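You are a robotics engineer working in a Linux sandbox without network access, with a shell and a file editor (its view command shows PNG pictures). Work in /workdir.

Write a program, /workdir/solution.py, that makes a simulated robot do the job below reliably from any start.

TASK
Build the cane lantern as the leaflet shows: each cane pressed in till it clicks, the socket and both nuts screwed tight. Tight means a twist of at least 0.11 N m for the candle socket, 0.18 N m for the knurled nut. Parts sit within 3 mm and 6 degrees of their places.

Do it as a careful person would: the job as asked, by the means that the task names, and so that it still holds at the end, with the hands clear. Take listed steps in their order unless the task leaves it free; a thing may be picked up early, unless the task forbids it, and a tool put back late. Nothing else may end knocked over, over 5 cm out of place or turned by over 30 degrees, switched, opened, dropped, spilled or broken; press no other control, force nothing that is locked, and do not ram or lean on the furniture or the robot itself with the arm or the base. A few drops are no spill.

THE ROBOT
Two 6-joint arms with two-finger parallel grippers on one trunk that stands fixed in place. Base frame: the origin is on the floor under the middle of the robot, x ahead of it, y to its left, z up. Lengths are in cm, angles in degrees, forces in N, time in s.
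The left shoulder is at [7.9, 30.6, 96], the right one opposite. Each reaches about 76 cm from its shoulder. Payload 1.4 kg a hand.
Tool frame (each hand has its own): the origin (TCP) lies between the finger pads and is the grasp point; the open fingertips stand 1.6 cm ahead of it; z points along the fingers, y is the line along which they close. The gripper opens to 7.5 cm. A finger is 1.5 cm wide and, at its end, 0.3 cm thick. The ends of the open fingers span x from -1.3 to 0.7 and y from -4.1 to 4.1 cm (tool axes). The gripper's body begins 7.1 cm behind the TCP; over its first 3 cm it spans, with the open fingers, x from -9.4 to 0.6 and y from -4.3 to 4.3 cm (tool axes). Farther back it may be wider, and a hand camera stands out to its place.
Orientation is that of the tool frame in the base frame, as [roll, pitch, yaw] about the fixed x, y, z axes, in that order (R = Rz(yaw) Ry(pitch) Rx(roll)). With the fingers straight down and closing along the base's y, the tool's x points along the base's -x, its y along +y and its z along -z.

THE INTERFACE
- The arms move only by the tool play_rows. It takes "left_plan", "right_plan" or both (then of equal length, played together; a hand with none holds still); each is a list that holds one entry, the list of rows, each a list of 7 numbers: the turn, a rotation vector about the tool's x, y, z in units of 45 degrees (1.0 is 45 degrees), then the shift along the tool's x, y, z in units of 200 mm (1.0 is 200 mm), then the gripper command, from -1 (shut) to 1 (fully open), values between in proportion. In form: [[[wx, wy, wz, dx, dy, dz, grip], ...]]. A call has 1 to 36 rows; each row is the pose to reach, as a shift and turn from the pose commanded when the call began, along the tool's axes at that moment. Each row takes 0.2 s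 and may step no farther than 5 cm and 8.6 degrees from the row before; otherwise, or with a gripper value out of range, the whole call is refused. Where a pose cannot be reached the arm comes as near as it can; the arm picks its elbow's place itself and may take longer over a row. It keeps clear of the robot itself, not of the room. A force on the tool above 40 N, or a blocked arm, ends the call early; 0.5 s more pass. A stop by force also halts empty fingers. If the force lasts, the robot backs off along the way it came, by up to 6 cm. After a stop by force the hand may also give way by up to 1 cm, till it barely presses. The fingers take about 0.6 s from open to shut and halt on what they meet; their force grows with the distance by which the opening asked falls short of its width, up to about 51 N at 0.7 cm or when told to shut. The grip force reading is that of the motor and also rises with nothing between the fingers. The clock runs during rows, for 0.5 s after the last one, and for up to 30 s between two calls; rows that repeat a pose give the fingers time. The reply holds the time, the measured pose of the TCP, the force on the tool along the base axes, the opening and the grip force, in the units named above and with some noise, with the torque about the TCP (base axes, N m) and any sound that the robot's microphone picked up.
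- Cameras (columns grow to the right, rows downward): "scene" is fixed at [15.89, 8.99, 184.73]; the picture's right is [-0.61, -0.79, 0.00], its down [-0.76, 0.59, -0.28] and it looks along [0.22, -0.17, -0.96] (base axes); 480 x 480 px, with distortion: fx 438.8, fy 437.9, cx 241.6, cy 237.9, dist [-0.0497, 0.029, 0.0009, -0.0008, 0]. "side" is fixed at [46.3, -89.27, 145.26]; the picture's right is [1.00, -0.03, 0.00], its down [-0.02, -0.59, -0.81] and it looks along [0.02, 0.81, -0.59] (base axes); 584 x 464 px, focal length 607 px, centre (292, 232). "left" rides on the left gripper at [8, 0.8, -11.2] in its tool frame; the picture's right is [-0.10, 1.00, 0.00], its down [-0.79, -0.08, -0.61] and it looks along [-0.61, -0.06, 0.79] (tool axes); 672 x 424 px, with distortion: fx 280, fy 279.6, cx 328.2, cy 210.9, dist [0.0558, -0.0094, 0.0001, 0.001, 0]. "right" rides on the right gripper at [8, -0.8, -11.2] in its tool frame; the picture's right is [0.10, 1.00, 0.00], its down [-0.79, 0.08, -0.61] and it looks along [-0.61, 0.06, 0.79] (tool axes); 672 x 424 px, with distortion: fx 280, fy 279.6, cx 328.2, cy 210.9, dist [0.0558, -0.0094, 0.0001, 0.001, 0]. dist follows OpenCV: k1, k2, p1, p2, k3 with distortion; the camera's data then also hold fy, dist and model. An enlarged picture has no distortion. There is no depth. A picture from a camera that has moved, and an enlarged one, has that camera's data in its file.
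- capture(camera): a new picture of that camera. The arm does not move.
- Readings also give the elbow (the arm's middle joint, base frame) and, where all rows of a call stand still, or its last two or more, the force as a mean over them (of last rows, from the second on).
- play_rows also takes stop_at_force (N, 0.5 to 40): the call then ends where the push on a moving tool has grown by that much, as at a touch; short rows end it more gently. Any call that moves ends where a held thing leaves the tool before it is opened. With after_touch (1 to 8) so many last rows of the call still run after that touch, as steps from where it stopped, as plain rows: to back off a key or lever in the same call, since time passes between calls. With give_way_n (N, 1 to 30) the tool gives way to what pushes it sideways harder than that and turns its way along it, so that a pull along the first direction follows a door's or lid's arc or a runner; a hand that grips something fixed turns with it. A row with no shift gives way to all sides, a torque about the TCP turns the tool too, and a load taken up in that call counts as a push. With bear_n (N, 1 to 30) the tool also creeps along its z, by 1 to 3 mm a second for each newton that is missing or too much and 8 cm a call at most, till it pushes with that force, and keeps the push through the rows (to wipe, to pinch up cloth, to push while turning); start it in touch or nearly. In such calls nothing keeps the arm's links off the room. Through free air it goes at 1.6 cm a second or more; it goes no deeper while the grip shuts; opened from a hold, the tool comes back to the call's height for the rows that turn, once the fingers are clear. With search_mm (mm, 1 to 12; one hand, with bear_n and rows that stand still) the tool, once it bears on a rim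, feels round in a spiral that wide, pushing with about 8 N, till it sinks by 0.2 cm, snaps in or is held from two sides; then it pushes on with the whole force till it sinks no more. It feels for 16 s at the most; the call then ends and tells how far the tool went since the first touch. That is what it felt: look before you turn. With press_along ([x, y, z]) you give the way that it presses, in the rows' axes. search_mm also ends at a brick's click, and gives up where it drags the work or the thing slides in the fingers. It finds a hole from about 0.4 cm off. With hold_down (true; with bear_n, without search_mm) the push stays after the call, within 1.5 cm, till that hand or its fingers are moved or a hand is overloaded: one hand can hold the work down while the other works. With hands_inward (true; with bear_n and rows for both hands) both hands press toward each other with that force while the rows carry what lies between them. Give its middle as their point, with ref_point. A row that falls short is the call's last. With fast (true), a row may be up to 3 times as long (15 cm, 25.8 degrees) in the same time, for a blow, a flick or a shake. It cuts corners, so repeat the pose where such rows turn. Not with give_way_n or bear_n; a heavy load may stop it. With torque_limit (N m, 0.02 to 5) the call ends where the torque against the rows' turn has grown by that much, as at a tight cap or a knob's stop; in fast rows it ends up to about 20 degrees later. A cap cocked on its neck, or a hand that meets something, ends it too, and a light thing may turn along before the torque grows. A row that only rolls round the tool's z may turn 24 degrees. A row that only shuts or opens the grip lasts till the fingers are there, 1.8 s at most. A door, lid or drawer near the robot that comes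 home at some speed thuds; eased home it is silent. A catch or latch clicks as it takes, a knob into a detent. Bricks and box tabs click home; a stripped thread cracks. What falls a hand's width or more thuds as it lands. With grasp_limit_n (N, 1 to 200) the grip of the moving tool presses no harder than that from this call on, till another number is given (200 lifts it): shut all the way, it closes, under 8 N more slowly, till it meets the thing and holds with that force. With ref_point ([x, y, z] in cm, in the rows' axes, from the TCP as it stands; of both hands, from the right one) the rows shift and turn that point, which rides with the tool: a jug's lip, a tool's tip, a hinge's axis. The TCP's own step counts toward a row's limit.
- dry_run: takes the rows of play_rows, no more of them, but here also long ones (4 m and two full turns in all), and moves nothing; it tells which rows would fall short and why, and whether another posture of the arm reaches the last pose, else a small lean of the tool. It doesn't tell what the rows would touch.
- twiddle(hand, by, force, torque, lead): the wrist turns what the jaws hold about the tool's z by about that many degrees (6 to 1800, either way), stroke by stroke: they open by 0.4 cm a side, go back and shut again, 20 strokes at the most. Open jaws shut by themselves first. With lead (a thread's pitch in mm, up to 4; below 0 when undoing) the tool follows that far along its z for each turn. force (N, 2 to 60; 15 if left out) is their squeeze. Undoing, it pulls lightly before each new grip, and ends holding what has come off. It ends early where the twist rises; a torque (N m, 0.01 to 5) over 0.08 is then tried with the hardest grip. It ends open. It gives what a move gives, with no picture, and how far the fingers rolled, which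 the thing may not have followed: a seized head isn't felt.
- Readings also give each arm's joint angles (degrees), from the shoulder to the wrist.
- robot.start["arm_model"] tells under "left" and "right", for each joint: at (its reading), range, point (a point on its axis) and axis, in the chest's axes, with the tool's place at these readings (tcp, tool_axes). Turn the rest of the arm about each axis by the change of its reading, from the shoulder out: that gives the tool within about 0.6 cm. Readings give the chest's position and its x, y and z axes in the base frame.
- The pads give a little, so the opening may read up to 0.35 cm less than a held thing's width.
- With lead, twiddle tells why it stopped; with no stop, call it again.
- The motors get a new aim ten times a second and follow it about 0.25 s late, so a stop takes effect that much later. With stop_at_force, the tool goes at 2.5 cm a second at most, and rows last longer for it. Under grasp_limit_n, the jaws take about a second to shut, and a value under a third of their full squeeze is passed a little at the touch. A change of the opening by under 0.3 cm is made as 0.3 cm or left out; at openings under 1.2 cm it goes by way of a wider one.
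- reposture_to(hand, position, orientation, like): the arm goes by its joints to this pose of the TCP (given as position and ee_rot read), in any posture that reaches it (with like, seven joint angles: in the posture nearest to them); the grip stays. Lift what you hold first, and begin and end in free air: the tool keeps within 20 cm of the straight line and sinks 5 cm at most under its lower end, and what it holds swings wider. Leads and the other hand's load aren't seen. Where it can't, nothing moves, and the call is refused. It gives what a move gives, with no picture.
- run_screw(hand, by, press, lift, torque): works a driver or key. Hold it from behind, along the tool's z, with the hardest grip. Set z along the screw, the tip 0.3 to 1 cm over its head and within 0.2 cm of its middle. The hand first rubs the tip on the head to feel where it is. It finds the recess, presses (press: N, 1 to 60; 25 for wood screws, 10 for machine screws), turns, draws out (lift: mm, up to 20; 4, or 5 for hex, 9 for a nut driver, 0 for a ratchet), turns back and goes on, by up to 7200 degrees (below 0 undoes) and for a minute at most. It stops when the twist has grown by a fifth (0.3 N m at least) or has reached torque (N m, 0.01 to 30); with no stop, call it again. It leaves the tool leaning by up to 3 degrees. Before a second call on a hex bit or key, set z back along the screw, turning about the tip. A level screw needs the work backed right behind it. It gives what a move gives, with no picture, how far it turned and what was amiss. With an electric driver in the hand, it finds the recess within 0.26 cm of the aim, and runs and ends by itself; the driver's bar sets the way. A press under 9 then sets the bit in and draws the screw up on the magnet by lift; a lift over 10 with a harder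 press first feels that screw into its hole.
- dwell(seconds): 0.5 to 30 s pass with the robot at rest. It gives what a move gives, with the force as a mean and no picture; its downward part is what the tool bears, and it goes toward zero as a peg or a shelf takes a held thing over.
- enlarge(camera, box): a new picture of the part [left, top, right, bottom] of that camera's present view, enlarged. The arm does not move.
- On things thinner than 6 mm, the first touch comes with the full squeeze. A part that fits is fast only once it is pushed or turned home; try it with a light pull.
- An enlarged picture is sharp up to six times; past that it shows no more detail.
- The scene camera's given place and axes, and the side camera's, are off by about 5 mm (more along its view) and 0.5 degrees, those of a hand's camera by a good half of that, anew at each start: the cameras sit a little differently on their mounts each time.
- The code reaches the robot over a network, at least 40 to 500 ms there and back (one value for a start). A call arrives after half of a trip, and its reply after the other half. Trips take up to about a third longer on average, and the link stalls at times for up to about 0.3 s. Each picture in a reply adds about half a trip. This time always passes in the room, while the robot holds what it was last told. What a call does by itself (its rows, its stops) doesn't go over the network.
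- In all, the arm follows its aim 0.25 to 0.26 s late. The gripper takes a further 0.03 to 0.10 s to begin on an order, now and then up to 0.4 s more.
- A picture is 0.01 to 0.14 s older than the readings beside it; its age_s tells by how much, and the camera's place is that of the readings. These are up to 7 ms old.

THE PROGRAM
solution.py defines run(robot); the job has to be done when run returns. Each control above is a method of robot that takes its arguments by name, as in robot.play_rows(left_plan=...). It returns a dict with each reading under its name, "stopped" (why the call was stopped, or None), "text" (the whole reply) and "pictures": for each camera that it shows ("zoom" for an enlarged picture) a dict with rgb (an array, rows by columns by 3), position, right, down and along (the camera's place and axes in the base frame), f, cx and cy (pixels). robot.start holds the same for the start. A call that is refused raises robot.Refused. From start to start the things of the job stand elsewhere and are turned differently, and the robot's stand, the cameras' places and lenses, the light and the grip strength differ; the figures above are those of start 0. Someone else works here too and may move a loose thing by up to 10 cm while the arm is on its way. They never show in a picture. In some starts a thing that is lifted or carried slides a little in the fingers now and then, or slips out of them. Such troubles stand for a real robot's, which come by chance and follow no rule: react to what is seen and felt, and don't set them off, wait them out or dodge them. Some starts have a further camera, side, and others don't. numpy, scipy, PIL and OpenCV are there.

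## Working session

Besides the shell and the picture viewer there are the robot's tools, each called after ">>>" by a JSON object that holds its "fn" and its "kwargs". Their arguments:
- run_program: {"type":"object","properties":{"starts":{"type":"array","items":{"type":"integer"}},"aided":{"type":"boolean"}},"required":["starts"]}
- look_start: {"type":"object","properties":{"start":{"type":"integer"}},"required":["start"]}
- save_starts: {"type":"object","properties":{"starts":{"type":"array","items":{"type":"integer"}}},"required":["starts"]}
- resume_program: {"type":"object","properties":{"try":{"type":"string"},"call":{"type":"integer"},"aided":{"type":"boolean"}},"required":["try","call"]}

Start 0 reads:
time: 0.0
left_position: [30.67, 38.81, 96.16]
left_ee_rot: [179.2, 0.2, -179.7]
left_contact_force: [0.2, 0.4, 0.3]
left_moment: [-0.02, 0.0, -0.01]
left_width: 7.5
left_grasp_force: 0.0
left_joint angles: [-16.5, 6.7, 0.0, 101.7, 71.2, 90.7, -16.3]
left_elbow: [10.9, 31.39, 122.22]
right_position: [19.62, -52.39, 102.45]
right_ee_rot: [-178.7, -0.1, 179.8]
right_contact_force: [-0.6, 0.1, 1.0]
right_moment: [-0.02, 0.01, 0.01]
right_width: 7.5
right_grasp_force: 0.1
right_joint angles: [-50.7, 3.2, 0.0, 91.2, 84.7, 90.8, -50.5]
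right_elbow: [8.2, -32.7, 122.41]
chest position: [0.01, 0.01, 96.0]
chest axes: [[1.0, -0.0004, 0.0], [0.0004, 1.0, 0.0], [0.0, 0.0, 1.0]]
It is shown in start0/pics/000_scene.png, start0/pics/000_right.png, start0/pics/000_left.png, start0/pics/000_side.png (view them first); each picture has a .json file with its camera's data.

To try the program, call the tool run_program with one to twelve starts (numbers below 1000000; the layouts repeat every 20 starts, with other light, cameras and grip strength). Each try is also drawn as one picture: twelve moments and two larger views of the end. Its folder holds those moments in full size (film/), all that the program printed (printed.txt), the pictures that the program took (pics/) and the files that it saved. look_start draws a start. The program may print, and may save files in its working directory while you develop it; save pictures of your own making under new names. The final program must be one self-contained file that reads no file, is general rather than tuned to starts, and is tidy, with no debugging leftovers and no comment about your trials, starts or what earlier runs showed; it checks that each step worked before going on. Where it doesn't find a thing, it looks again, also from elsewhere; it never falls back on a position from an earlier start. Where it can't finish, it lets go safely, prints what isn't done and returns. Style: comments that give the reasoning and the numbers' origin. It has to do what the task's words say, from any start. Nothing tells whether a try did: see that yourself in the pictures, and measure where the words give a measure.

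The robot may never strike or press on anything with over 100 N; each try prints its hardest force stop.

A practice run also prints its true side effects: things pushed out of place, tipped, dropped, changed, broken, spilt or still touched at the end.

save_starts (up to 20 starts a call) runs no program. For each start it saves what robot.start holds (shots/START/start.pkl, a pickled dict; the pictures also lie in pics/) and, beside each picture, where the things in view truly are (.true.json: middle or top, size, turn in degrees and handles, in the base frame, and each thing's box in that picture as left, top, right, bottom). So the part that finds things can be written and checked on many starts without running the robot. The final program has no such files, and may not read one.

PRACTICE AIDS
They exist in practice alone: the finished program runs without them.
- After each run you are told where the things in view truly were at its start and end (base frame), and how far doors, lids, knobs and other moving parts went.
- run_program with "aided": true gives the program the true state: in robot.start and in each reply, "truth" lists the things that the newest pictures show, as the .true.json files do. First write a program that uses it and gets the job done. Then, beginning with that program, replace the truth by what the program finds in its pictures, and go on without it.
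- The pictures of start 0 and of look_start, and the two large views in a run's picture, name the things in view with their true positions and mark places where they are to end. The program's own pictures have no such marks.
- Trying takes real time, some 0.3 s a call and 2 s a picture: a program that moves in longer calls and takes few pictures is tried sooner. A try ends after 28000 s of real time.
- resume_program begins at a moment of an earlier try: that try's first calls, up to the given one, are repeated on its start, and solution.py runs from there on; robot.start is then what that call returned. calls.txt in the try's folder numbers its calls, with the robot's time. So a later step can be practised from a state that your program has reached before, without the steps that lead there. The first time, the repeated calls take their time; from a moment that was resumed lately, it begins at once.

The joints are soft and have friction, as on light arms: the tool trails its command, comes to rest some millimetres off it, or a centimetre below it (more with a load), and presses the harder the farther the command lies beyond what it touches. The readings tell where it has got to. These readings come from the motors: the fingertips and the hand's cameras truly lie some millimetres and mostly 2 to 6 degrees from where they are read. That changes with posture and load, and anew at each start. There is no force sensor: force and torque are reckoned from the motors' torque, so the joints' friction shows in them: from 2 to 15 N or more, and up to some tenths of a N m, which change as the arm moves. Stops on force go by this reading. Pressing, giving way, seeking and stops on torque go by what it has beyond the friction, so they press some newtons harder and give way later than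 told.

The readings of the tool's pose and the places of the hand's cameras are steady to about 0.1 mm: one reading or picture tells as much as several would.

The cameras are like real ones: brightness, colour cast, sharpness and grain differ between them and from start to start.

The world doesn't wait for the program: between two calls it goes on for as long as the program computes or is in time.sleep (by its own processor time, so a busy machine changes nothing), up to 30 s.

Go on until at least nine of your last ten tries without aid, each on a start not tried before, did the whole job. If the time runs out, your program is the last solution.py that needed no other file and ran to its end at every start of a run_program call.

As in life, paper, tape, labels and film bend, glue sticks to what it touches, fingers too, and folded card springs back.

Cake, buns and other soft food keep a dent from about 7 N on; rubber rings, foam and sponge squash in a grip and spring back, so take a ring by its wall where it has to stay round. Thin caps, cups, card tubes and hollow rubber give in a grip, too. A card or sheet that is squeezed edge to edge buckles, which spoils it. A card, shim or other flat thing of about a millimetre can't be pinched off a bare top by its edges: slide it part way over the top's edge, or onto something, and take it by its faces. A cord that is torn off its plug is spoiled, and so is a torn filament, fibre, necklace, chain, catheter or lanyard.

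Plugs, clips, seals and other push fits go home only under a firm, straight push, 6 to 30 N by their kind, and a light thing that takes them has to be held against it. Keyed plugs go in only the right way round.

```bash
cd /workdir; ls -laR . | head -50; for f in start0/pics/*.json; do echo $f; cat $f; echo; done; nproc; free -g; python3 -c "import cv2, scipy, numpy, sys; print(cv2.__version__, scipy.__version__, numpy.__version__, sys.version)"; pip list 2>/dev/null
```

```text
.:
total 16
drwxr-xr-x  4 agent agent 4096 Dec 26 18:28 .
drwxr-xr-x 22 root  root  4096 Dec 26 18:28 ..
drwxr-xr-x  2 agent agent 4096 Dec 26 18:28 pics
drwxr-xr-x  3 agent agent 4096 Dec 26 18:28 start0

./pics:
total 8
drwxr-xr-x 2 agent agent 4096 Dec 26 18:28 .
drwxr-xr-x 4 agent agent 4096 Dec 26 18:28 ..

./start0:
total 12
drwxr-xr-x 3 agent agent 4096 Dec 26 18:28 .
drwxr-xr-x 4 agent agent 4096 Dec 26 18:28 ..
drwxr-xr-x 2 agent agent 4096 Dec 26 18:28 pics

./start0/pics:
total 1556
drwxr-xr-x 2 agent agent   4096 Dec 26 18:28 .
drwxr-xr-x 3 agent agent   4096 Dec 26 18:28 ..
-rw-r--r-- 1 agent agent    273 Jan  1  1970 000_left.json
-rw-r--r-- 1 agent agent 361903 Jan  1  1970 000_left.png
-rw-r--r-- 1 agent agent    274 Jan  1  1970 000_right.json
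-rw-r--r-- 1 agent agent 325726 Jan  1  1970 000_right.png
-rw-r--r-- 1 agent agent    273 Jan  1  1970 000_scene.json
-rw-r--r-- 1 agent agent 395028 Jan  1  1970 000_scene.png
-rw-r--r-- 1 agent agent    196 Jan  1  1970 000_side.json
-rw-r--r-- 1 agent agent 478673 Jan  1  1970 000_side.png
start0/pics/000_left.json
{"position": [22.59, 39.31, 107.37], "right": [0.0943, 0.9955, 0.0127], "down": [0.7848, -0.0821, 0.6142], "along": [0.6125, -0.0479, -0.789], "f": 280.0, "cx": 328.2, "cy": 210.9, "fy": 279.6, "dist": [0.0558, -0.0094, 0.0001, 0.001, 0], "model": "radial", "age_s": 0.018}
start0/pics/000_right.json
{"position": [11.73, -53.04, 113.52], "right": [-0.0925, 0.9955, -0.0232], "down": [0.7875, 0.0874, 0.6101], "along": [0.6093, 0.0381, -0.792], "f": 280.0, "cx": 328.2, "cy": 210.9, "fy": 279.6, "dist": [0.0558, -0.0094, 0.0001, 0.001, 0], "model": "radial", "age_s": 0.042}
start0/pics/000_scene.json
{"position": [15.89, 8.99, 184.73], "right": [-0.612, -0.7909, 0.0], "down": [-0.7588, 0.5872, -0.2818], "along": [0.2229, -0.1725, -0.9595], "f": 438.8, "cx": 241.6, "cy": 237.9, "fy": 437.9, "dist": [-0.0497, 0.029, 0.0009, -0.0008, 0], "model": "radial", "age_s": 0.016}
start0/pics/000_side.json
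{"position": [46.3, -89.27, 145.26], "right": [0.9996, -0.0268, 0.0], "down": [-0.0157, -0.5873, -0.8092], "along": [0.0217, 0.8089, -0.5875], "f": 607.4, "cx": 292.0, "cy": 232.0, "age_s": 0.043}
2
               total        used        free      shared  buff/cache   available
Mem:               3           0           3           0           0           3
Swap:              0           0           0
4.12.0 1.16.1 2.3.5 3.13.15 (main, Aug  5 2026, 12:25:43) [GCC 15.3.0]
```

View /workdir/start0/pics/000_scene.png

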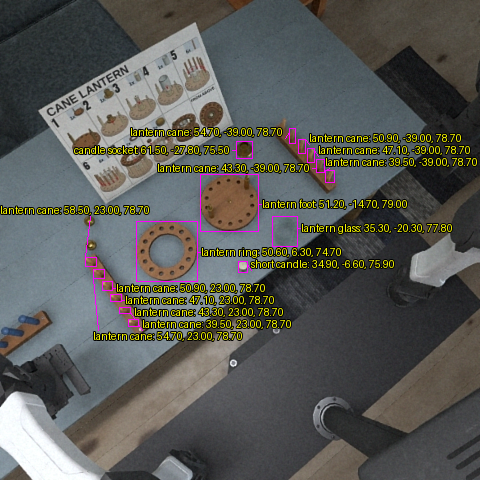

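View /workdir/start0/pics/000_right.png

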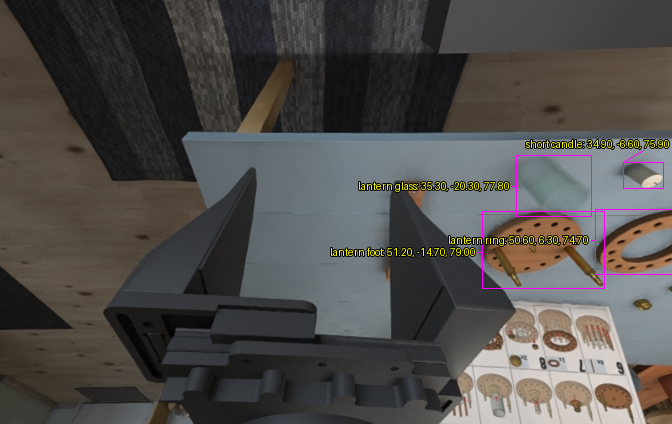

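View /workdir/start0/pics/000_left.png

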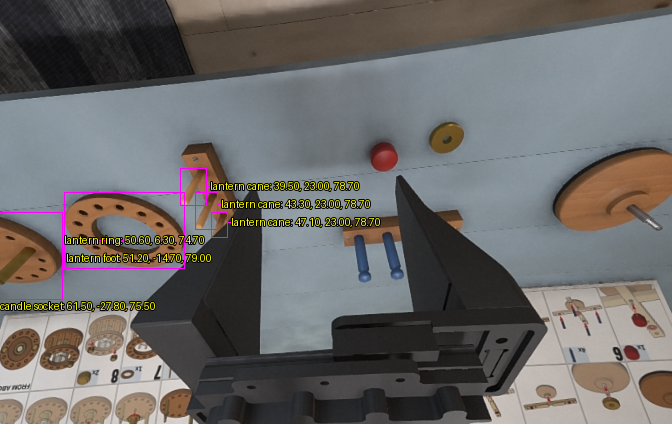

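View /workdir/start0/pics/000_side.png

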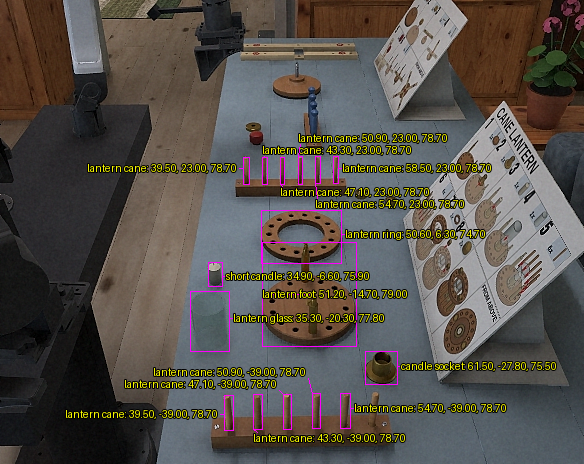

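>>> {"fn": "save_starts", "kwargs": {"starts": [0,1,2,3,4,5,6,7,8,9,10,11,12,13,14,15,16,17,18,19]}}

```text
shots/0: start.pkl, pics/000_scene.true.json, pics/000_right.true.json, pics/000_left.true.json, pics/000_side.true.json
shots/1: start.pkl, pics/000_scene.true.json, pics/000_right.true.json, pics/000_left.true.json, pics/000_side.true.json
shots/2: start.pkl, pics/000_scene.true.json, pics/000_right.true.json, pics/000_left.true.json, pics/000_side.true.json
shots/3: start.pkl, pics/000_scene.true.json, pics/000_right.true.json, pics/000_left.true.json, pics/000_side.true.json
shots/4: start.pkl, pics/000_scene.true.json, pics/000_right.true.json, pics/000_left.true.json, pics/000_side.true.json
shots/5: start.pkl, pics/000_scene.true.json, pics/000_right.true.json, pics/000_left.true.json, pics/000_side.true.json
shots/6: start.pkl, pics/000_scene.true.json, pics/000_right.true.json, pics/000_left.true.json, pics/000_side.true.json
shots/7: start.pkl, pics/000_scene.true.json, pics/000_right.true.json, pics/000_left.true.json, pics/000_side.true.json
shots/8: start.pkl, pics/000_scene.true.json, pics/000_right.true.json, pics/000_left.true.json, pics/000_side.true.json
shots/9: start.pkl, pics/000_scene.true.json, pics/000_right.true.json, pics/000_left.true.json, pics/000_side.true.json
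shots/10: start.pkl, pics/000_scene.true.json, pics/000_right.true.json, pics/000_left.true.json, pics/000_side.true.json
shots/11: start.pkl, pics/000_scene.true.json, pics/000_right.true.json, pics/000_left.true.json, pics/000_side.true.json
shots/12: start.pkl, pics/000_scene.true.json, pics/000_right.true.json, pics/000_left.true.json, pics/000_side.true.json
shots/13: start.pkl, pics/000_scene.true.json, pics/000_right.true.json, pics/000_left.true.json, pics/000_side.true.json
shots/14: start.pkl, pics/000_scene.true.json, pics/000_right.true.json, pics/000_left.true.json, pics/000_side.true.json
shots/15: start.pkl, pics/000_scene.true.json, pics/000_right.true.json, pics/000_left.true.json, pics/000_side.true.json
shots/16: start.pkl, pics/000_scene.true.json, pics/000_right.true.json, pics/000_left.true.json, pics/000_side.true.json
shots/17: start.pkl, pics/000_scene.true.json, pics/000_right.true.json, pics/000_left.true.json, pics/000_side.true.json
shots/18: start.pkl, pics/000_scene.true.json, pics/000_right.true.json, pics/000_left.true.json, pics/000_side.true.json
shots/19: start.pkl, pics/000_scene.true.json, pics/000_right.true.json, pics/000_left.true.json, pics/000_side.true.json
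```

```bash
cd /workdir; cat > solution.py <<'EOF'
import numpy as np, json
from PIL import Image
def run(robot):
    s = robot.start
    print({k:(v if k not in('pictures',) else list(v)) for k,v in s.items()})
    print([m for m in dir(robot)])
    for i,box in enumerate([[35,20,235,200],[40,70,140,170],[110,30,210,130],[80,110,180,200],[140,70,240,170],[190,160,270,240],[130,210,210,290],[70,200,150,290]]):
        r = robot.enlarge(camera='scene', box=box)
        print(r['text'])
        print({k:(v if k!='rgb' else v.shape) for k,v in r['pictures']['zoom'].items()})
    for i,box in enumerate([[400,100,584,390],[240,200,370,360],[200,380,400,460],[350,335,410,395],[180,250,250,360]]):
        r = robot.enlarge(camera='side', box=box)
        print(r['text'])
EOF
```

```text
(no output)
```

>>> {"fn": "run_program", "kwargs": {"starts": [0], "aided": true}}

```text
start 0: the program ran to its end; ended at 3 s after 13 calls; force stops 0; side effects: none; picture: runs/002_start0/film.png
truly, at the start (base frame, cm): lantern foot middle [51.2, -14.7, 79.0], turned 93.0 degrees; short candle middle [34.9, -6.6, 75.9], turned 107.0 degrees; lantern glass middle [35.3, -20.3, 77.8], turned 59.0 degrees; lantern ring middle [50.6, 6.3, 74.7], turned -74.0 degrees; candle socket middle [61.5, -27.8, 75.5], turned -55.0 degrees; lantern cane middle [39.5, 23.0, 78.7], turned -90.0 degrees; lantern cane middle [43.3, 23.0, 78.7], turned -90.0 degrees; lantern cane middle [47.1, 23.0, 78.7], turned -90.0 degrees; lantern cane middle [50.9, 23.0, 78.7], turned -90.0 degrees; lantern cane middle [54.7, 23.0, 78.7], turned -90.0 degrees; lantern cane middle [58.5, 23.0, 78.7], turned -90.0 degrees; lantern cane middle [39.5, -39.0, 78.7], turned -90.0 degrees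; lantern cane middle [43.3, -39.0, 78.7], turned -90.0 degrees; lantern cane middle [47.1, -39.0, 78.7], turned -90.0 degrees; lantern cane middle [50.9, -39.0, 78.7], turned -90.0 degrees; lantern cane middle [54.7, -39.0, 78.7], turned -90.0 degrees
truly, at the end (base frame, cm): lantern foot middle [51.2, -14.7, 79.0], turned 93.0 degrees; short candle middle [34.9, -6.6, 75.9], turned 107.0 degrees; lantern glass middle [35.3, -20.3, 77.8], turned 59.0 degrees; lantern ring middle [50.6, 6.3, 74.7], turned -74.0 degrees; candle socket middle [61.5, -27.8, 75.5], turned -55.0 degrees; lantern cane middle [39.5, 23.0, 78.7], turned -90.0 degrees; lantern cane middle [43.3, 23.0, 78.7], turned -90.0 degrees; lantern cane middle [47.1, 23.0, 78.7], turned -90.0 degrees; lantern cane middle [50.9, 23.0, 78.7], turned -90.0 degrees; lantern cane middle [54.7, 23.0, 78.7], turned -90.0 degrees; lantern cane middle [58.5, 23.0, 78.7], turned -90.0 degrees; lantern cane middle [39.5, -39.0, 78.7], turned -90.0 degrees; lantern cane middle [43.3, -39.0, 78.7], turned -90.0 degrees; lantern cane middle [47.1, -39.0, 78.7], turned -90.0 degrees; lantern cane middle [50.9, -39.0, 78.7], turned -90.0 degrees; lantern cane middle [54.7, -39.0, 78.7], turned -90.0 degrees
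.7588,  0.5872, -0.2818]), 'along': array([ 0.2229, -0.1725, -0.9595]), 'f': 1035.1, 'cx': 495.5, 'cy': 547.1, 'age_s': 0.026, 'rgb': (480, 480, 3)}
4.68 times; it has an f, cx and cy of its own
{'position': array([ 15.89,   8.99, 184.73]), 'right': array([-0.612 , -0.7909,  0.    ]), 'down': array([-0.7588,  0.5872, -0.2818]), 'along': array([ 0.2229, -0.1725, -0.9595]), 'f': 2054.5, 'cx': 957.0, 'cy': 799.9, 'age_s': 0.044, 'rgb': (480, 480, 3)}
4.67 times; it has an f, cx and cy of its own
{'position': array([ 15.89,   8.99, 184.73]), 'right': array([-0.612 , -0.7909,  0.    ]), 'down': array([-0.7588,  0.5872, -0.2818]), 'along': array([ 0.2229, -0.1725, -0.9595]), 'f': 2049.5, 'cx': 625.3, 'cy': 986.9, 'age_s': 0.028, 'rgb': (480, 480, 3)}
4.73 times; it has an f, cx and cy of its own
{'position': array([ 15.89,   8.99, 184.73]), 'right': array([-0.612 , -0.7909,  0.    ]), 'down': array([-0.7588,  0.5872, -0.2818]), 'along': array([ 0.2229, -0.1725, -0.9595]), 'f': 2076.2, 'cx': 771.7, 'cy': 636.3, 'age_s': 0.045, 'rgb': (480, 480, 3)}
4.72 times; it has an f, cx and cy of its own
{'position': array([ 15.89,   8.99, 184.73]), 'right': array([-0.612 , -0.7909,  0.    ]), 'down': array([-0.7588,  0.5872, -0.2818]), 'along': array([ 0.2229, -0.1725, -0.9595]), 'f': 2071.1, 'cx': 485.6, 'cy': 801.7, 'age_s': 0.029, 'rgb': (480, 480, 3)}
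5.98 times; it has an f, cx and cy of its own
{'position': array([ 15.89,   8.99, 184.73]), 'right': array([-0.612 , -0.7909,  0.    ]), 'down': array([-0.7588,  0.5872, -0.2818]), 'along': array([ 0.2229, -0.1725, -0.9595]), 'f': 2622.5, 'cx': 309.2, 'cy': 467.6, 'age_s': 0.024, 'rgb': (480, 480, 3)}
5.97 times; it has an f, cx and cy of its own
{'position': array([ 15.89,   8.99, 184.73]), 'right': array([-0.612 , -0.7909,  0.    ]), 'down': array([-0.7588,  0.5872, -0.2818]), 'along': array([ 0.2229, -0.1725, -0.9595]), 'f': 2619.8, 'cx': 668.4, 'cy': 167.4, 'age_s': 0.041, 'rgb': (480, 480, 3)}
5.29 times; it has an f, cx and cy of its own
{'position': array([ 15.89,   8.99, 184.73]), 'right': array([-0.612 , -0.7909,  0.    ]), 'down': array([-0.7588,  0.5872, -0.2818]), 'along': array([ 0.2229, -0.1725, -0.9595]), 'f': 2319.7, 'cx': 938.9, 'cy': 202.4, 'age_s': 0.015, 'rgb': (480, 480, 3)}
1.60 times; it has an f, cx and cy of its own
2.90 times; it has an f, cx and cy of its own
2.92 times; it has an f, cx and cy of its own
7.73 times; it has an f, cx and cy of its own
4.22 times; it has an f, cx and cy of its own
```

```bash
cd /workdir; ls -R runs | head -80; head -c 7000 runs/002_start0/printed.txt; cat shots/0/pics/000_scene.true.json; cat runs/002_start0/calls.txt
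```

```text
runs:
002_start0

runs/002_start0:
calls.txt
film
film.png
pics
printed.txt
solution.py

runs/002_start0/film:
00_0s.png
01_0s.png
02_0s.png
03_0s.png
04_0s.png
05_0s.png
06_3s.png
07_3s.png
08_3s.png
09_3s.png
10_3s.png
11_3s.png

runs/002_start0/pics:
000_left.json
000_left.png
000_right.json
000_right.png
000_scene.json
000_scene.png
000_side.json
000_side.png
001_zoom.json
001_zoom.png
002_zoom.json
002_zoom.png
003_zoom.json
003_zoom.png
004_zoom.json
004_zoom.png
005_zoom.json
005_zoom.png
006_zoom.json
006_zoom.png
007_zoom.json
007_zoom.png
008_zoom.json
008_zoom.png
009_zoom.json
009_zoom.png
010_zoom.json
010_zoom.png
011_zoom.json
011_zoom.png
012_zoom.json
012_zoom.png
013_zoom.json
013_zoom.png
{'stopped': None, 'text': 'time: 0.0\nleft_position: [30.67, 38.81, 96.16]\nleft_ee_rot: [179.2, 0.2, -179.7]\nleft_contact_force: [0.2, 0.4, 0.3]\nleft_moment: [-0.02, 0.0, -0.01]\nleft_width: 7.5\nleft_grasp_force: 0.0\nleft_joint angles: [-16.5, 6.7, 0.0, 101.7, 71.2, 90.7, -16.3]\nleft_elbow: [10.9, 31.39, 122.22]\nright_position: [19.62, -52.39, 102.45]\nright_ee_rot: [-178.7, -0.1, 179.8]\nright_contact_force: [-0.6, 0.1, 1.0]\nright_moment: [-0.02, 0.01, 0.01]\nright_width: 7.5\nright_grasp_force: 0.1\nright_joint angles: [-50.7, 3.2, 0.0, 91.2, 84.7, 90.8, -50.5]\nright_elbow: [8.2, -32.7, 122.41]\nchest position: [0.01, 0.01, 96.0]\nchest axes: [[1.0, -0.0004, 0.0], [0.0004, 1.0, 0.0], [0.0, 0.0, 1.0]]', 'time': 0.0, 'left_position': [30.67, 38.81, 96.16], 'left_ee_rot': [179.2, 0.2, -179.7], 'left_contact_force': [0.2, 0.4, 0.3], 'left_moment': [-0.02, 0.0, -0.01], 'left_width': 7.5, 'left_grasp_force': 0.0, 'left_joint angles': [-16.5, 6.7, 0.0, 101.7, 71.2, 90.7, -16.3], 'left_elbow': [10.9, 31.39, 122.22], 'right_position': [19.62, -52.39, 102.45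], 'right_ee_rot': [-178.7, -0.1, 179.8], 'right_contact_force': [-0.6, 0.1, 1.0], 'right_moment': [-0.02, 0.01, 0.01], 'right_width': 7.5, 'right_grasp_force': 0.1, 'right_joint angles': [-50.7, 3.2, 0.0, 91.2, 84.7, 90.8, -50.5], 'right_elbow': [8.2, -32.7, 122.41], 'chest position': [0.01, 0.01, 96.0], 'chest axes': [[1.0, -0.0004, 0.0], [0.0004, 1.0, 0.0], [0.0, 0.0, 1.0]], 'truth': [{'name': 'lantern foot', 'centre': [51.2, -14.7, 79.0], 'size': [15.6, 15.6, 10.0], 'yaw': 93.0, 'tilt': 0, 'foot_top_z': [74.0, 84.0]}, {'name': 'short candle', 'centre': [34.9, -6.6, 75.9], 'size': [2.2, 2.2, 3.9], 'yaw': 107.0, 'tilt': 0, 'foot_top_z': [74.0, 77.9]}, {'name': 'lantern glass', 'centre': [35.3, -20.3, 77.8], 'size': [5.6, 5.6, 7.6], 'yaw': 59.0, 'tilt': 0, 'foot_top_z': [74.0, 81.6]}, {'name': 'lantern ring', 'centre': [50.6, 6.3, 74.7], 'size': [15.6, 15.6, 1.4], 'yaw': -74.0, 'tilt': 0, 'foot_top_z': [74.0, 75.4]}, {'name': 'candle socket', 'centre': [61.5, -27.8, 75.5], 'size': [4.8, 4.8, 3.0], 'yaw': -55.0, 'tilt': 0, 'foot_top_z': [74.0, 77.0]}, {'name': 'lantern cane', 'centre': [39.5, 23.0, 78.7], 'size': [0.9, 0.9, 8.2], 'yaw': -90.0, 'tilt': 0, 'foot_top_z': [74.6, 82.8]}, {'name': 'lantern cane', 'centre': [43.3, 23.0, 78.7], 'size': [0.9, 0.9, 8.2], 'yaw': -90.0, 'tilt': 0, 'foot_top_z': [74.6, 82.8]}, {'name': 'lantern cane', 'centre': [47.1, 23.0, 78.7], 'size': [0.9, 0.9, 8.2], 'yaw': -90.0, 'tilt': 0, 'foot_top_z': [74.6, 82.8]}, {'name': 'lantern cane', 'centre': [50.9, 23.0, 78.7], 'size': [0.9, 0.9, 8.2], 'yaw': -90.0, 'tilt': 0, 'foot_top_z': [74.6, 82.8]}, {'name': 'lantern cane', 'centre': [54.7, 23.0, 78.7], 'size': [0.9, 0.9, 8.2], 'yaw': -90.0, 'tilt': 0, 'foot_top_z': [74.6, 82.8]}, {'name': 'lantern cane', 'centre': [58.5, 23.0, 78.7], 'size':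 [0.9, 0.9, 8.2], 'yaw': -90.0, 'tilt': 0, 'foot_top_z': [74.6, 82.8]}, {'name': 'lantern cane', 'centre': [39.5, -39.0, 78.7], 'size': [0.9, 0.9, 8.2], 'yaw': -90.0, 'tilt': 0, 'foot_top_z': [74.6, 82.8]}, {'name': 'lantern cane', 'centre': [43.3, -39.0, 78.7], 'size': [0.9, 0.9, 8.2], 'yaw': -90.0, 'tilt': 0, 'foot_top_z': [74.6, 82.8]}, {'name': 'lantern cane', 'centre': [47.1, -39.0, 78.7], 'size': [0.9, 0.9, 8.2], 'yaw': -90.0, 'tilt': 0, 'foot_top_z': [74.6, 82.8]}, {'name': 'lantern cane', 'centre': [50.9, -39.0, 78.7], 'size': [0.9, 0.9, 8.2], 'yaw': -90.0, 'tilt': 0, 'foot_top_z': [74.6, 82.8]}, {'name': 'lantern cane', 'centre': [54.7, -39.0, 78.7], 'size': [0.9, 0.9, 8.2], 'yaw': -90.0, 'tilt': 0, 'foot_top_z': [74.6, 82.8]}], 'pictures': ['scene', 'right', 'left', 'side'], 'arm_model': {'left': {'at': [-16.55, 6.66, 0.0, 101.7, 71.25, 90.71, -16.27], 'range': [[-148.0, 173.0], [-88.0, 118.0], [0.0, 0.0], [2.0, 175.0], [-88.0, 88.0], [2.0, 178.0], [-118.0, 118.0]], 'point': [[6.0, 30.0, -4.09], [7.92, 30.57, 0.0], [7.92, 30.57, 0.0], [10.85, 31.44, 26.22], [34.95, 38.6, 24.2], [38.79, 39.74, 16.83], [35.01, 38.67, 13.27]], 'axis': [[0.0, 0.0, -1.0], [-0.2848, 0.9586, 0.0], [0.0, 0.0, 0.0], [-0.2848, 0.9586, 0.0], [-0.2848, 0.9586, 0.0], [0.9586, 0.2848, 0.0068], [-0.003, -0.0138, 0.9999]], 'slides': [False, False, False, False, False, False, False], 'tcp': [30.65, 38.82, 0.16], 'tool_axes': [[-1.0, -0.0048, -0.0031], [-0.0049, 0.9999, 0.0138], [0.003, 0.0138, -0.9999]]}, 'right': {'at': [-50.65, 3.2, 0.0, 91.15, 84.71, 90.85, -50.46], 'range': [[-148.0, 173.0], [-88.0, 118.0], [0.0, 0.0], [2.0, 175.0], [-88.0, 88.0], [2.0, 178.0], [-118.0, 118.0]], 'point': [[6.0, -30.0, -4.09], [7.27, -31.55, 0.0], [7.27, -31.55, 0.0], [8.2, -32.68, 26.36], [23.98, -51.93, 30.48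], [26.56, -55.08, 23.15], [24.05, -52.1, 19.56]], 'axis': [[0.0, 0.0, 1.0], [0.7733, 0.634, 0.0], [0.0, 0.0, 0.0], [0.7733, 0.634, 0.0], [0.7733, 0.634, 0.0], [-0.634, 0.7732, -0.0164], [-0.001, -0.0221, -0.9998]], 'slides': [False, False, False, False, False, False, False], 'tcp': [19.64, -52.37, 6.46], 'tool_axes': [[-1.0, 0.0036, 0.001], [0.0035, 0.9998, -0.0221], [-0.001, -0.0221, -0.9998]]}}}
['Refused', '__class__', '__delattr__', '__dict__', '__dir__', '__doc__', '__eq__', '__firstlineno__', '__format__', '__ge__', '__getattr__', '__getattribute__', '__getstate__', '__gt__', '__hash__', '__init__', '__init_subclass__', '__le__', '__lt__', '__module__', '__ne__', '__new__', '__reduce__', '__reduce_ex__', '__repr__', '__setattr__', '__sizeof__', '__static_attributes__', '__str__', '__subclasshook__', '__weakref__', '_answer', '_n', 'start']
2.36 times; it has an f, cx and cy of its own
{'position': array([ 15.89,   8.99, 184.73]), 'right': array([-0.612 , -0.7909,  0.    ]), 'down': array([-0.7588,  0.5872, -0.2818]), 'along': array([ 0.2229, -0.1725, -0.9595]), 'f': 1035.1, 'cx': 495.5, 'cy': 547.1, 'age_s': 0.026, 'rgb': (480, 480, 3)}
4.68 times; it has an f, cx and cy of its own
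{'position': array([ 15.89,   8.99, 184.73]), 'right': array([-0.612 , -0.7909,  0.    ]), 'down': array([-0.7588,  0.5872, -0.2818]), 'along': array([ 0.2229, -0.1725, -0.9595]), 'f': 2054.5, 'cx': 957.0, 'cy': 799.9, 'age_s': 0.044, 'rgb': (480, 480, 3)}
4.67 times; it has an f, cx and cy of its own
{'position': array([ 15.89,   8.99, 184.73]), 'right': array([-0.612 , -0.7909,  0.    ]), 'down': array([-0.7588,  0.5872, -0.2818]), 'along': array([ 0.2229, -0.1725, -0.9595]), 'f': 2049.5, 'cx': 625.3, 'cy': 986.9, 'age_s': 0.028, 'rgb': (480, 480, 3)}
4.73 times; it has an f, cx and cy of its own
{'position': array([ 15.89,   8.99, 184.73]), 'right': array([-0.612 , -0.7909,  0.    ]), 'down': array([-0.7588,  0.5872, -0.2818]), 'along': array([ 0.2229, -0.1725, -0.9595]), 'f': 2076.2, 'cx': 771.7, 'cy': 636.3, 'age_s': 0.045, 'rgb': (480, 480, 3)}
4.72 times; it has an f, cx and cy of its own
{'position': array([ 15.89,   8.99, 184.73]), 'right': array([-0.612 , -0.7909,  0.    ]), 'down': array([-0.7588,  0.5872, -0.2818]), 'along': array([ 0.2229, -0.1725, -0.9595]), 'f': 2071.1, 'cx': 485.6{"time_s": 0.0, "things": [{"name": "lantern foot", "centre": [51.2, -14.7, 79.0], "size": [15.6, 15.6, 10.0], "yaw": 93.0, "tilt": 0, "foot_top_z": [74.0, 84.0], "box": [200, 174, 258, 231]}, {"name": "short candle", "centre": [34.9, -6.6, 75.9], "size": [2.2, 2.2, 3.9], "yaw": 107.0, "tilt": 0, "foot_top_z": [74.0, 77.9], "box": [238, 261, 247, 272]}, {"name": "lantern glass", "centre": [35.3, -20.3, 77.8], "size": [5.6, 5.6, 7.6], "yaw": 59.0, "tilt": 0, "foot_top_z": [74.0, 81.6], "box": [272, 216, 297, 246]}, {"name": "lantern ring", "centre": [50.6, 6.3, 74.7], "size": [15.6, 15.6, 1.4], "yaw": -74.0, "tilt": 0, "foot_top_z": [74.0, 75.4], "box": [136, 221, 197, 281]}, {"name":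 "candle socket", "centre": [61.5, -27.8, 75.5], "size": [4.8, 4.8, 3.0], "yaw": -55.0, "tilt": 0, "foot_top_z": [74.0, 77.0], "box": [236, 141, 252, 158]}, {"name": "lantern cane", "centre": [39.5, 23.0, 78.7], "size": [0.9, 0.9, 8.2], "yaw": -90.0, "tilt": 0, "foot_top_z": [74.6, 82.8], "box": [128, 319, 138, 326]}, {"name": "lantern cane", "centre": [43.3, 23.0, 78.7], "size": [0.9, 0.9, 8.2], "yaw": -90.0, "tilt": 0, "foot_top_z": [74.6, 82.8], "box": [119, 307, 130, 313]}, {"name": "lantern cane", "centre": [47.1, 23.0, 78.7], "size": [0.9, 0.9, 8.2], "yaw": -90.0, "tilt": 0, "foot_top_z": [74.6, 82.8], "box": [110, 294, 121, 301]}, {"name": "lantern cane", "centre": [50.9, 23.0, 78.7], "size": [0.9, 0.9, 8.2], "yaw": -90.0, "tilt": 0, "foot_top_z": [74.6, 82.8], "box": [102, 281, 112, 290]}, {"name": "lantern cane", "centre": [54.7, 23.0, 78.7], "size": [0.9, 0.9, 8.2], "yaw": -90.0, "tilt": 0, "foot_top_z": [74.6, 82.8], "box": [93, 269, 104, 278]}, {"name": "lantern cane", "centre": [58.5, 23.0, 78.7], "size": [0.9, 0.9, 8.2], "yaw": -90.0, "tilt": 0, "foot_top_z": [74.6, 82.8], "box": [85, 257, 96, 266]}, {"name": "lantern cane", "centre": [39.5, -39.0, 78.7], "size": [0.9, 0.9, 8.2], "yaw": -90.0, "tilt": 0, "foot_top_z": [74.6, 82.8], "box": [325, 170, 334, 182]}, {"name": "lantern cane", "centre": [43.3, -39.0, 78.7], "size": [0.9, 0.9, 8.2], "yaw": -90.0, "tilt": 0, "foot_top_z": [74.6, 82.8], "box": [316, 159, 324, 172]}, {"name": "lantern cane", "centre": [47.1, -39.0, 78.7], "size": [0.9, 0.9, 8.2], "yaw": -90.0, "tilt": 0, "foot_top_z": [74.6, 82.8], "box": [307, 148, 314, 162]}, {"name": "lantern cane", "centre": [50.9, -39.0, 78.7], "size": [0.9, 0.9, 8.2], "yaw": -90.0, "tilt": 0, "foot_top_z": [74.6, 82.8], "box": [298, 139, 305, 153]}, {"name": "lantern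 cane", "centre": [54.7, -39.0, 78.7], "size": [0.9, 0.9, 8.2], "yaw": -90.0, "tilt": 0, "foot_top_z": [74.6, 82.8], "box": [289, 128, 295, 143]}]}1 0.1 s enlarge
2 0.4 s enlarge
3 0.6 s enlarge
4 0.9 s enlarge
5 1.1 s enlarge
6 1.4 s enlarge
7 1.6 s enlarge
8 1.9 s enlarge
9 2.2 s enlarge
10 2.5 s enlarge
11 2.8 s enlarge
12 3.0 s enlarge
13 3.3 s enlarge
```

```bash
cd /workdir; mkdir -p tmp; cat > mont.py <<'EOF'
import sys, numpy as np
from PIL import Image, ImageDraw
def mont(files, out, cols=2, scale=1.0, label=True):
    ims=[Image.open(f).convert('RGB') for f in files]
    if scale!=1: ims=[i.resize((int(i.width*scale),int(i.height*scale)),Image.LANCZOS) for i in ims]
    w=max(i.width for i in ims);h=max(i.height for i in ims)
    rows=(len(ims)+cols-1)//cols
    M=Image.new('RGB',(w*cols,h*rows))
    for k,i in enumerate(ims):
        if label: ImageDraw.Draw(i).text((3,3),files[k].split('/')[-1] if 'shots' not in files[k] else files[k],fill=(255,255,0))
        M.paste(i,((k%cols)*w,(k//cols)*h))
    M.save(out)
if __name__=='__main__':
    mont(sys.argv[4:],sys.argv[1],int(sys.argv[2]),float(sys.argv[3]))
EOF
P=runs/002_start0/pics; python3 mont.py tmp/a.png 2 1.4 $P/002_zoom.png $P/003_zoom.png $P/004_zoom.png $P/005_zoom.png; python3 mont.py tmp/b.png 3 1 $P/001_zoom.png $P/006_zoom.png $P/007_zoom.png $P/008_zoom.png $P/010_zoom.png $P/011_zoom.png $P/012_zoom.png $P/013_zoom.png $P/009_zoom.png
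```

```text
(no output)
```

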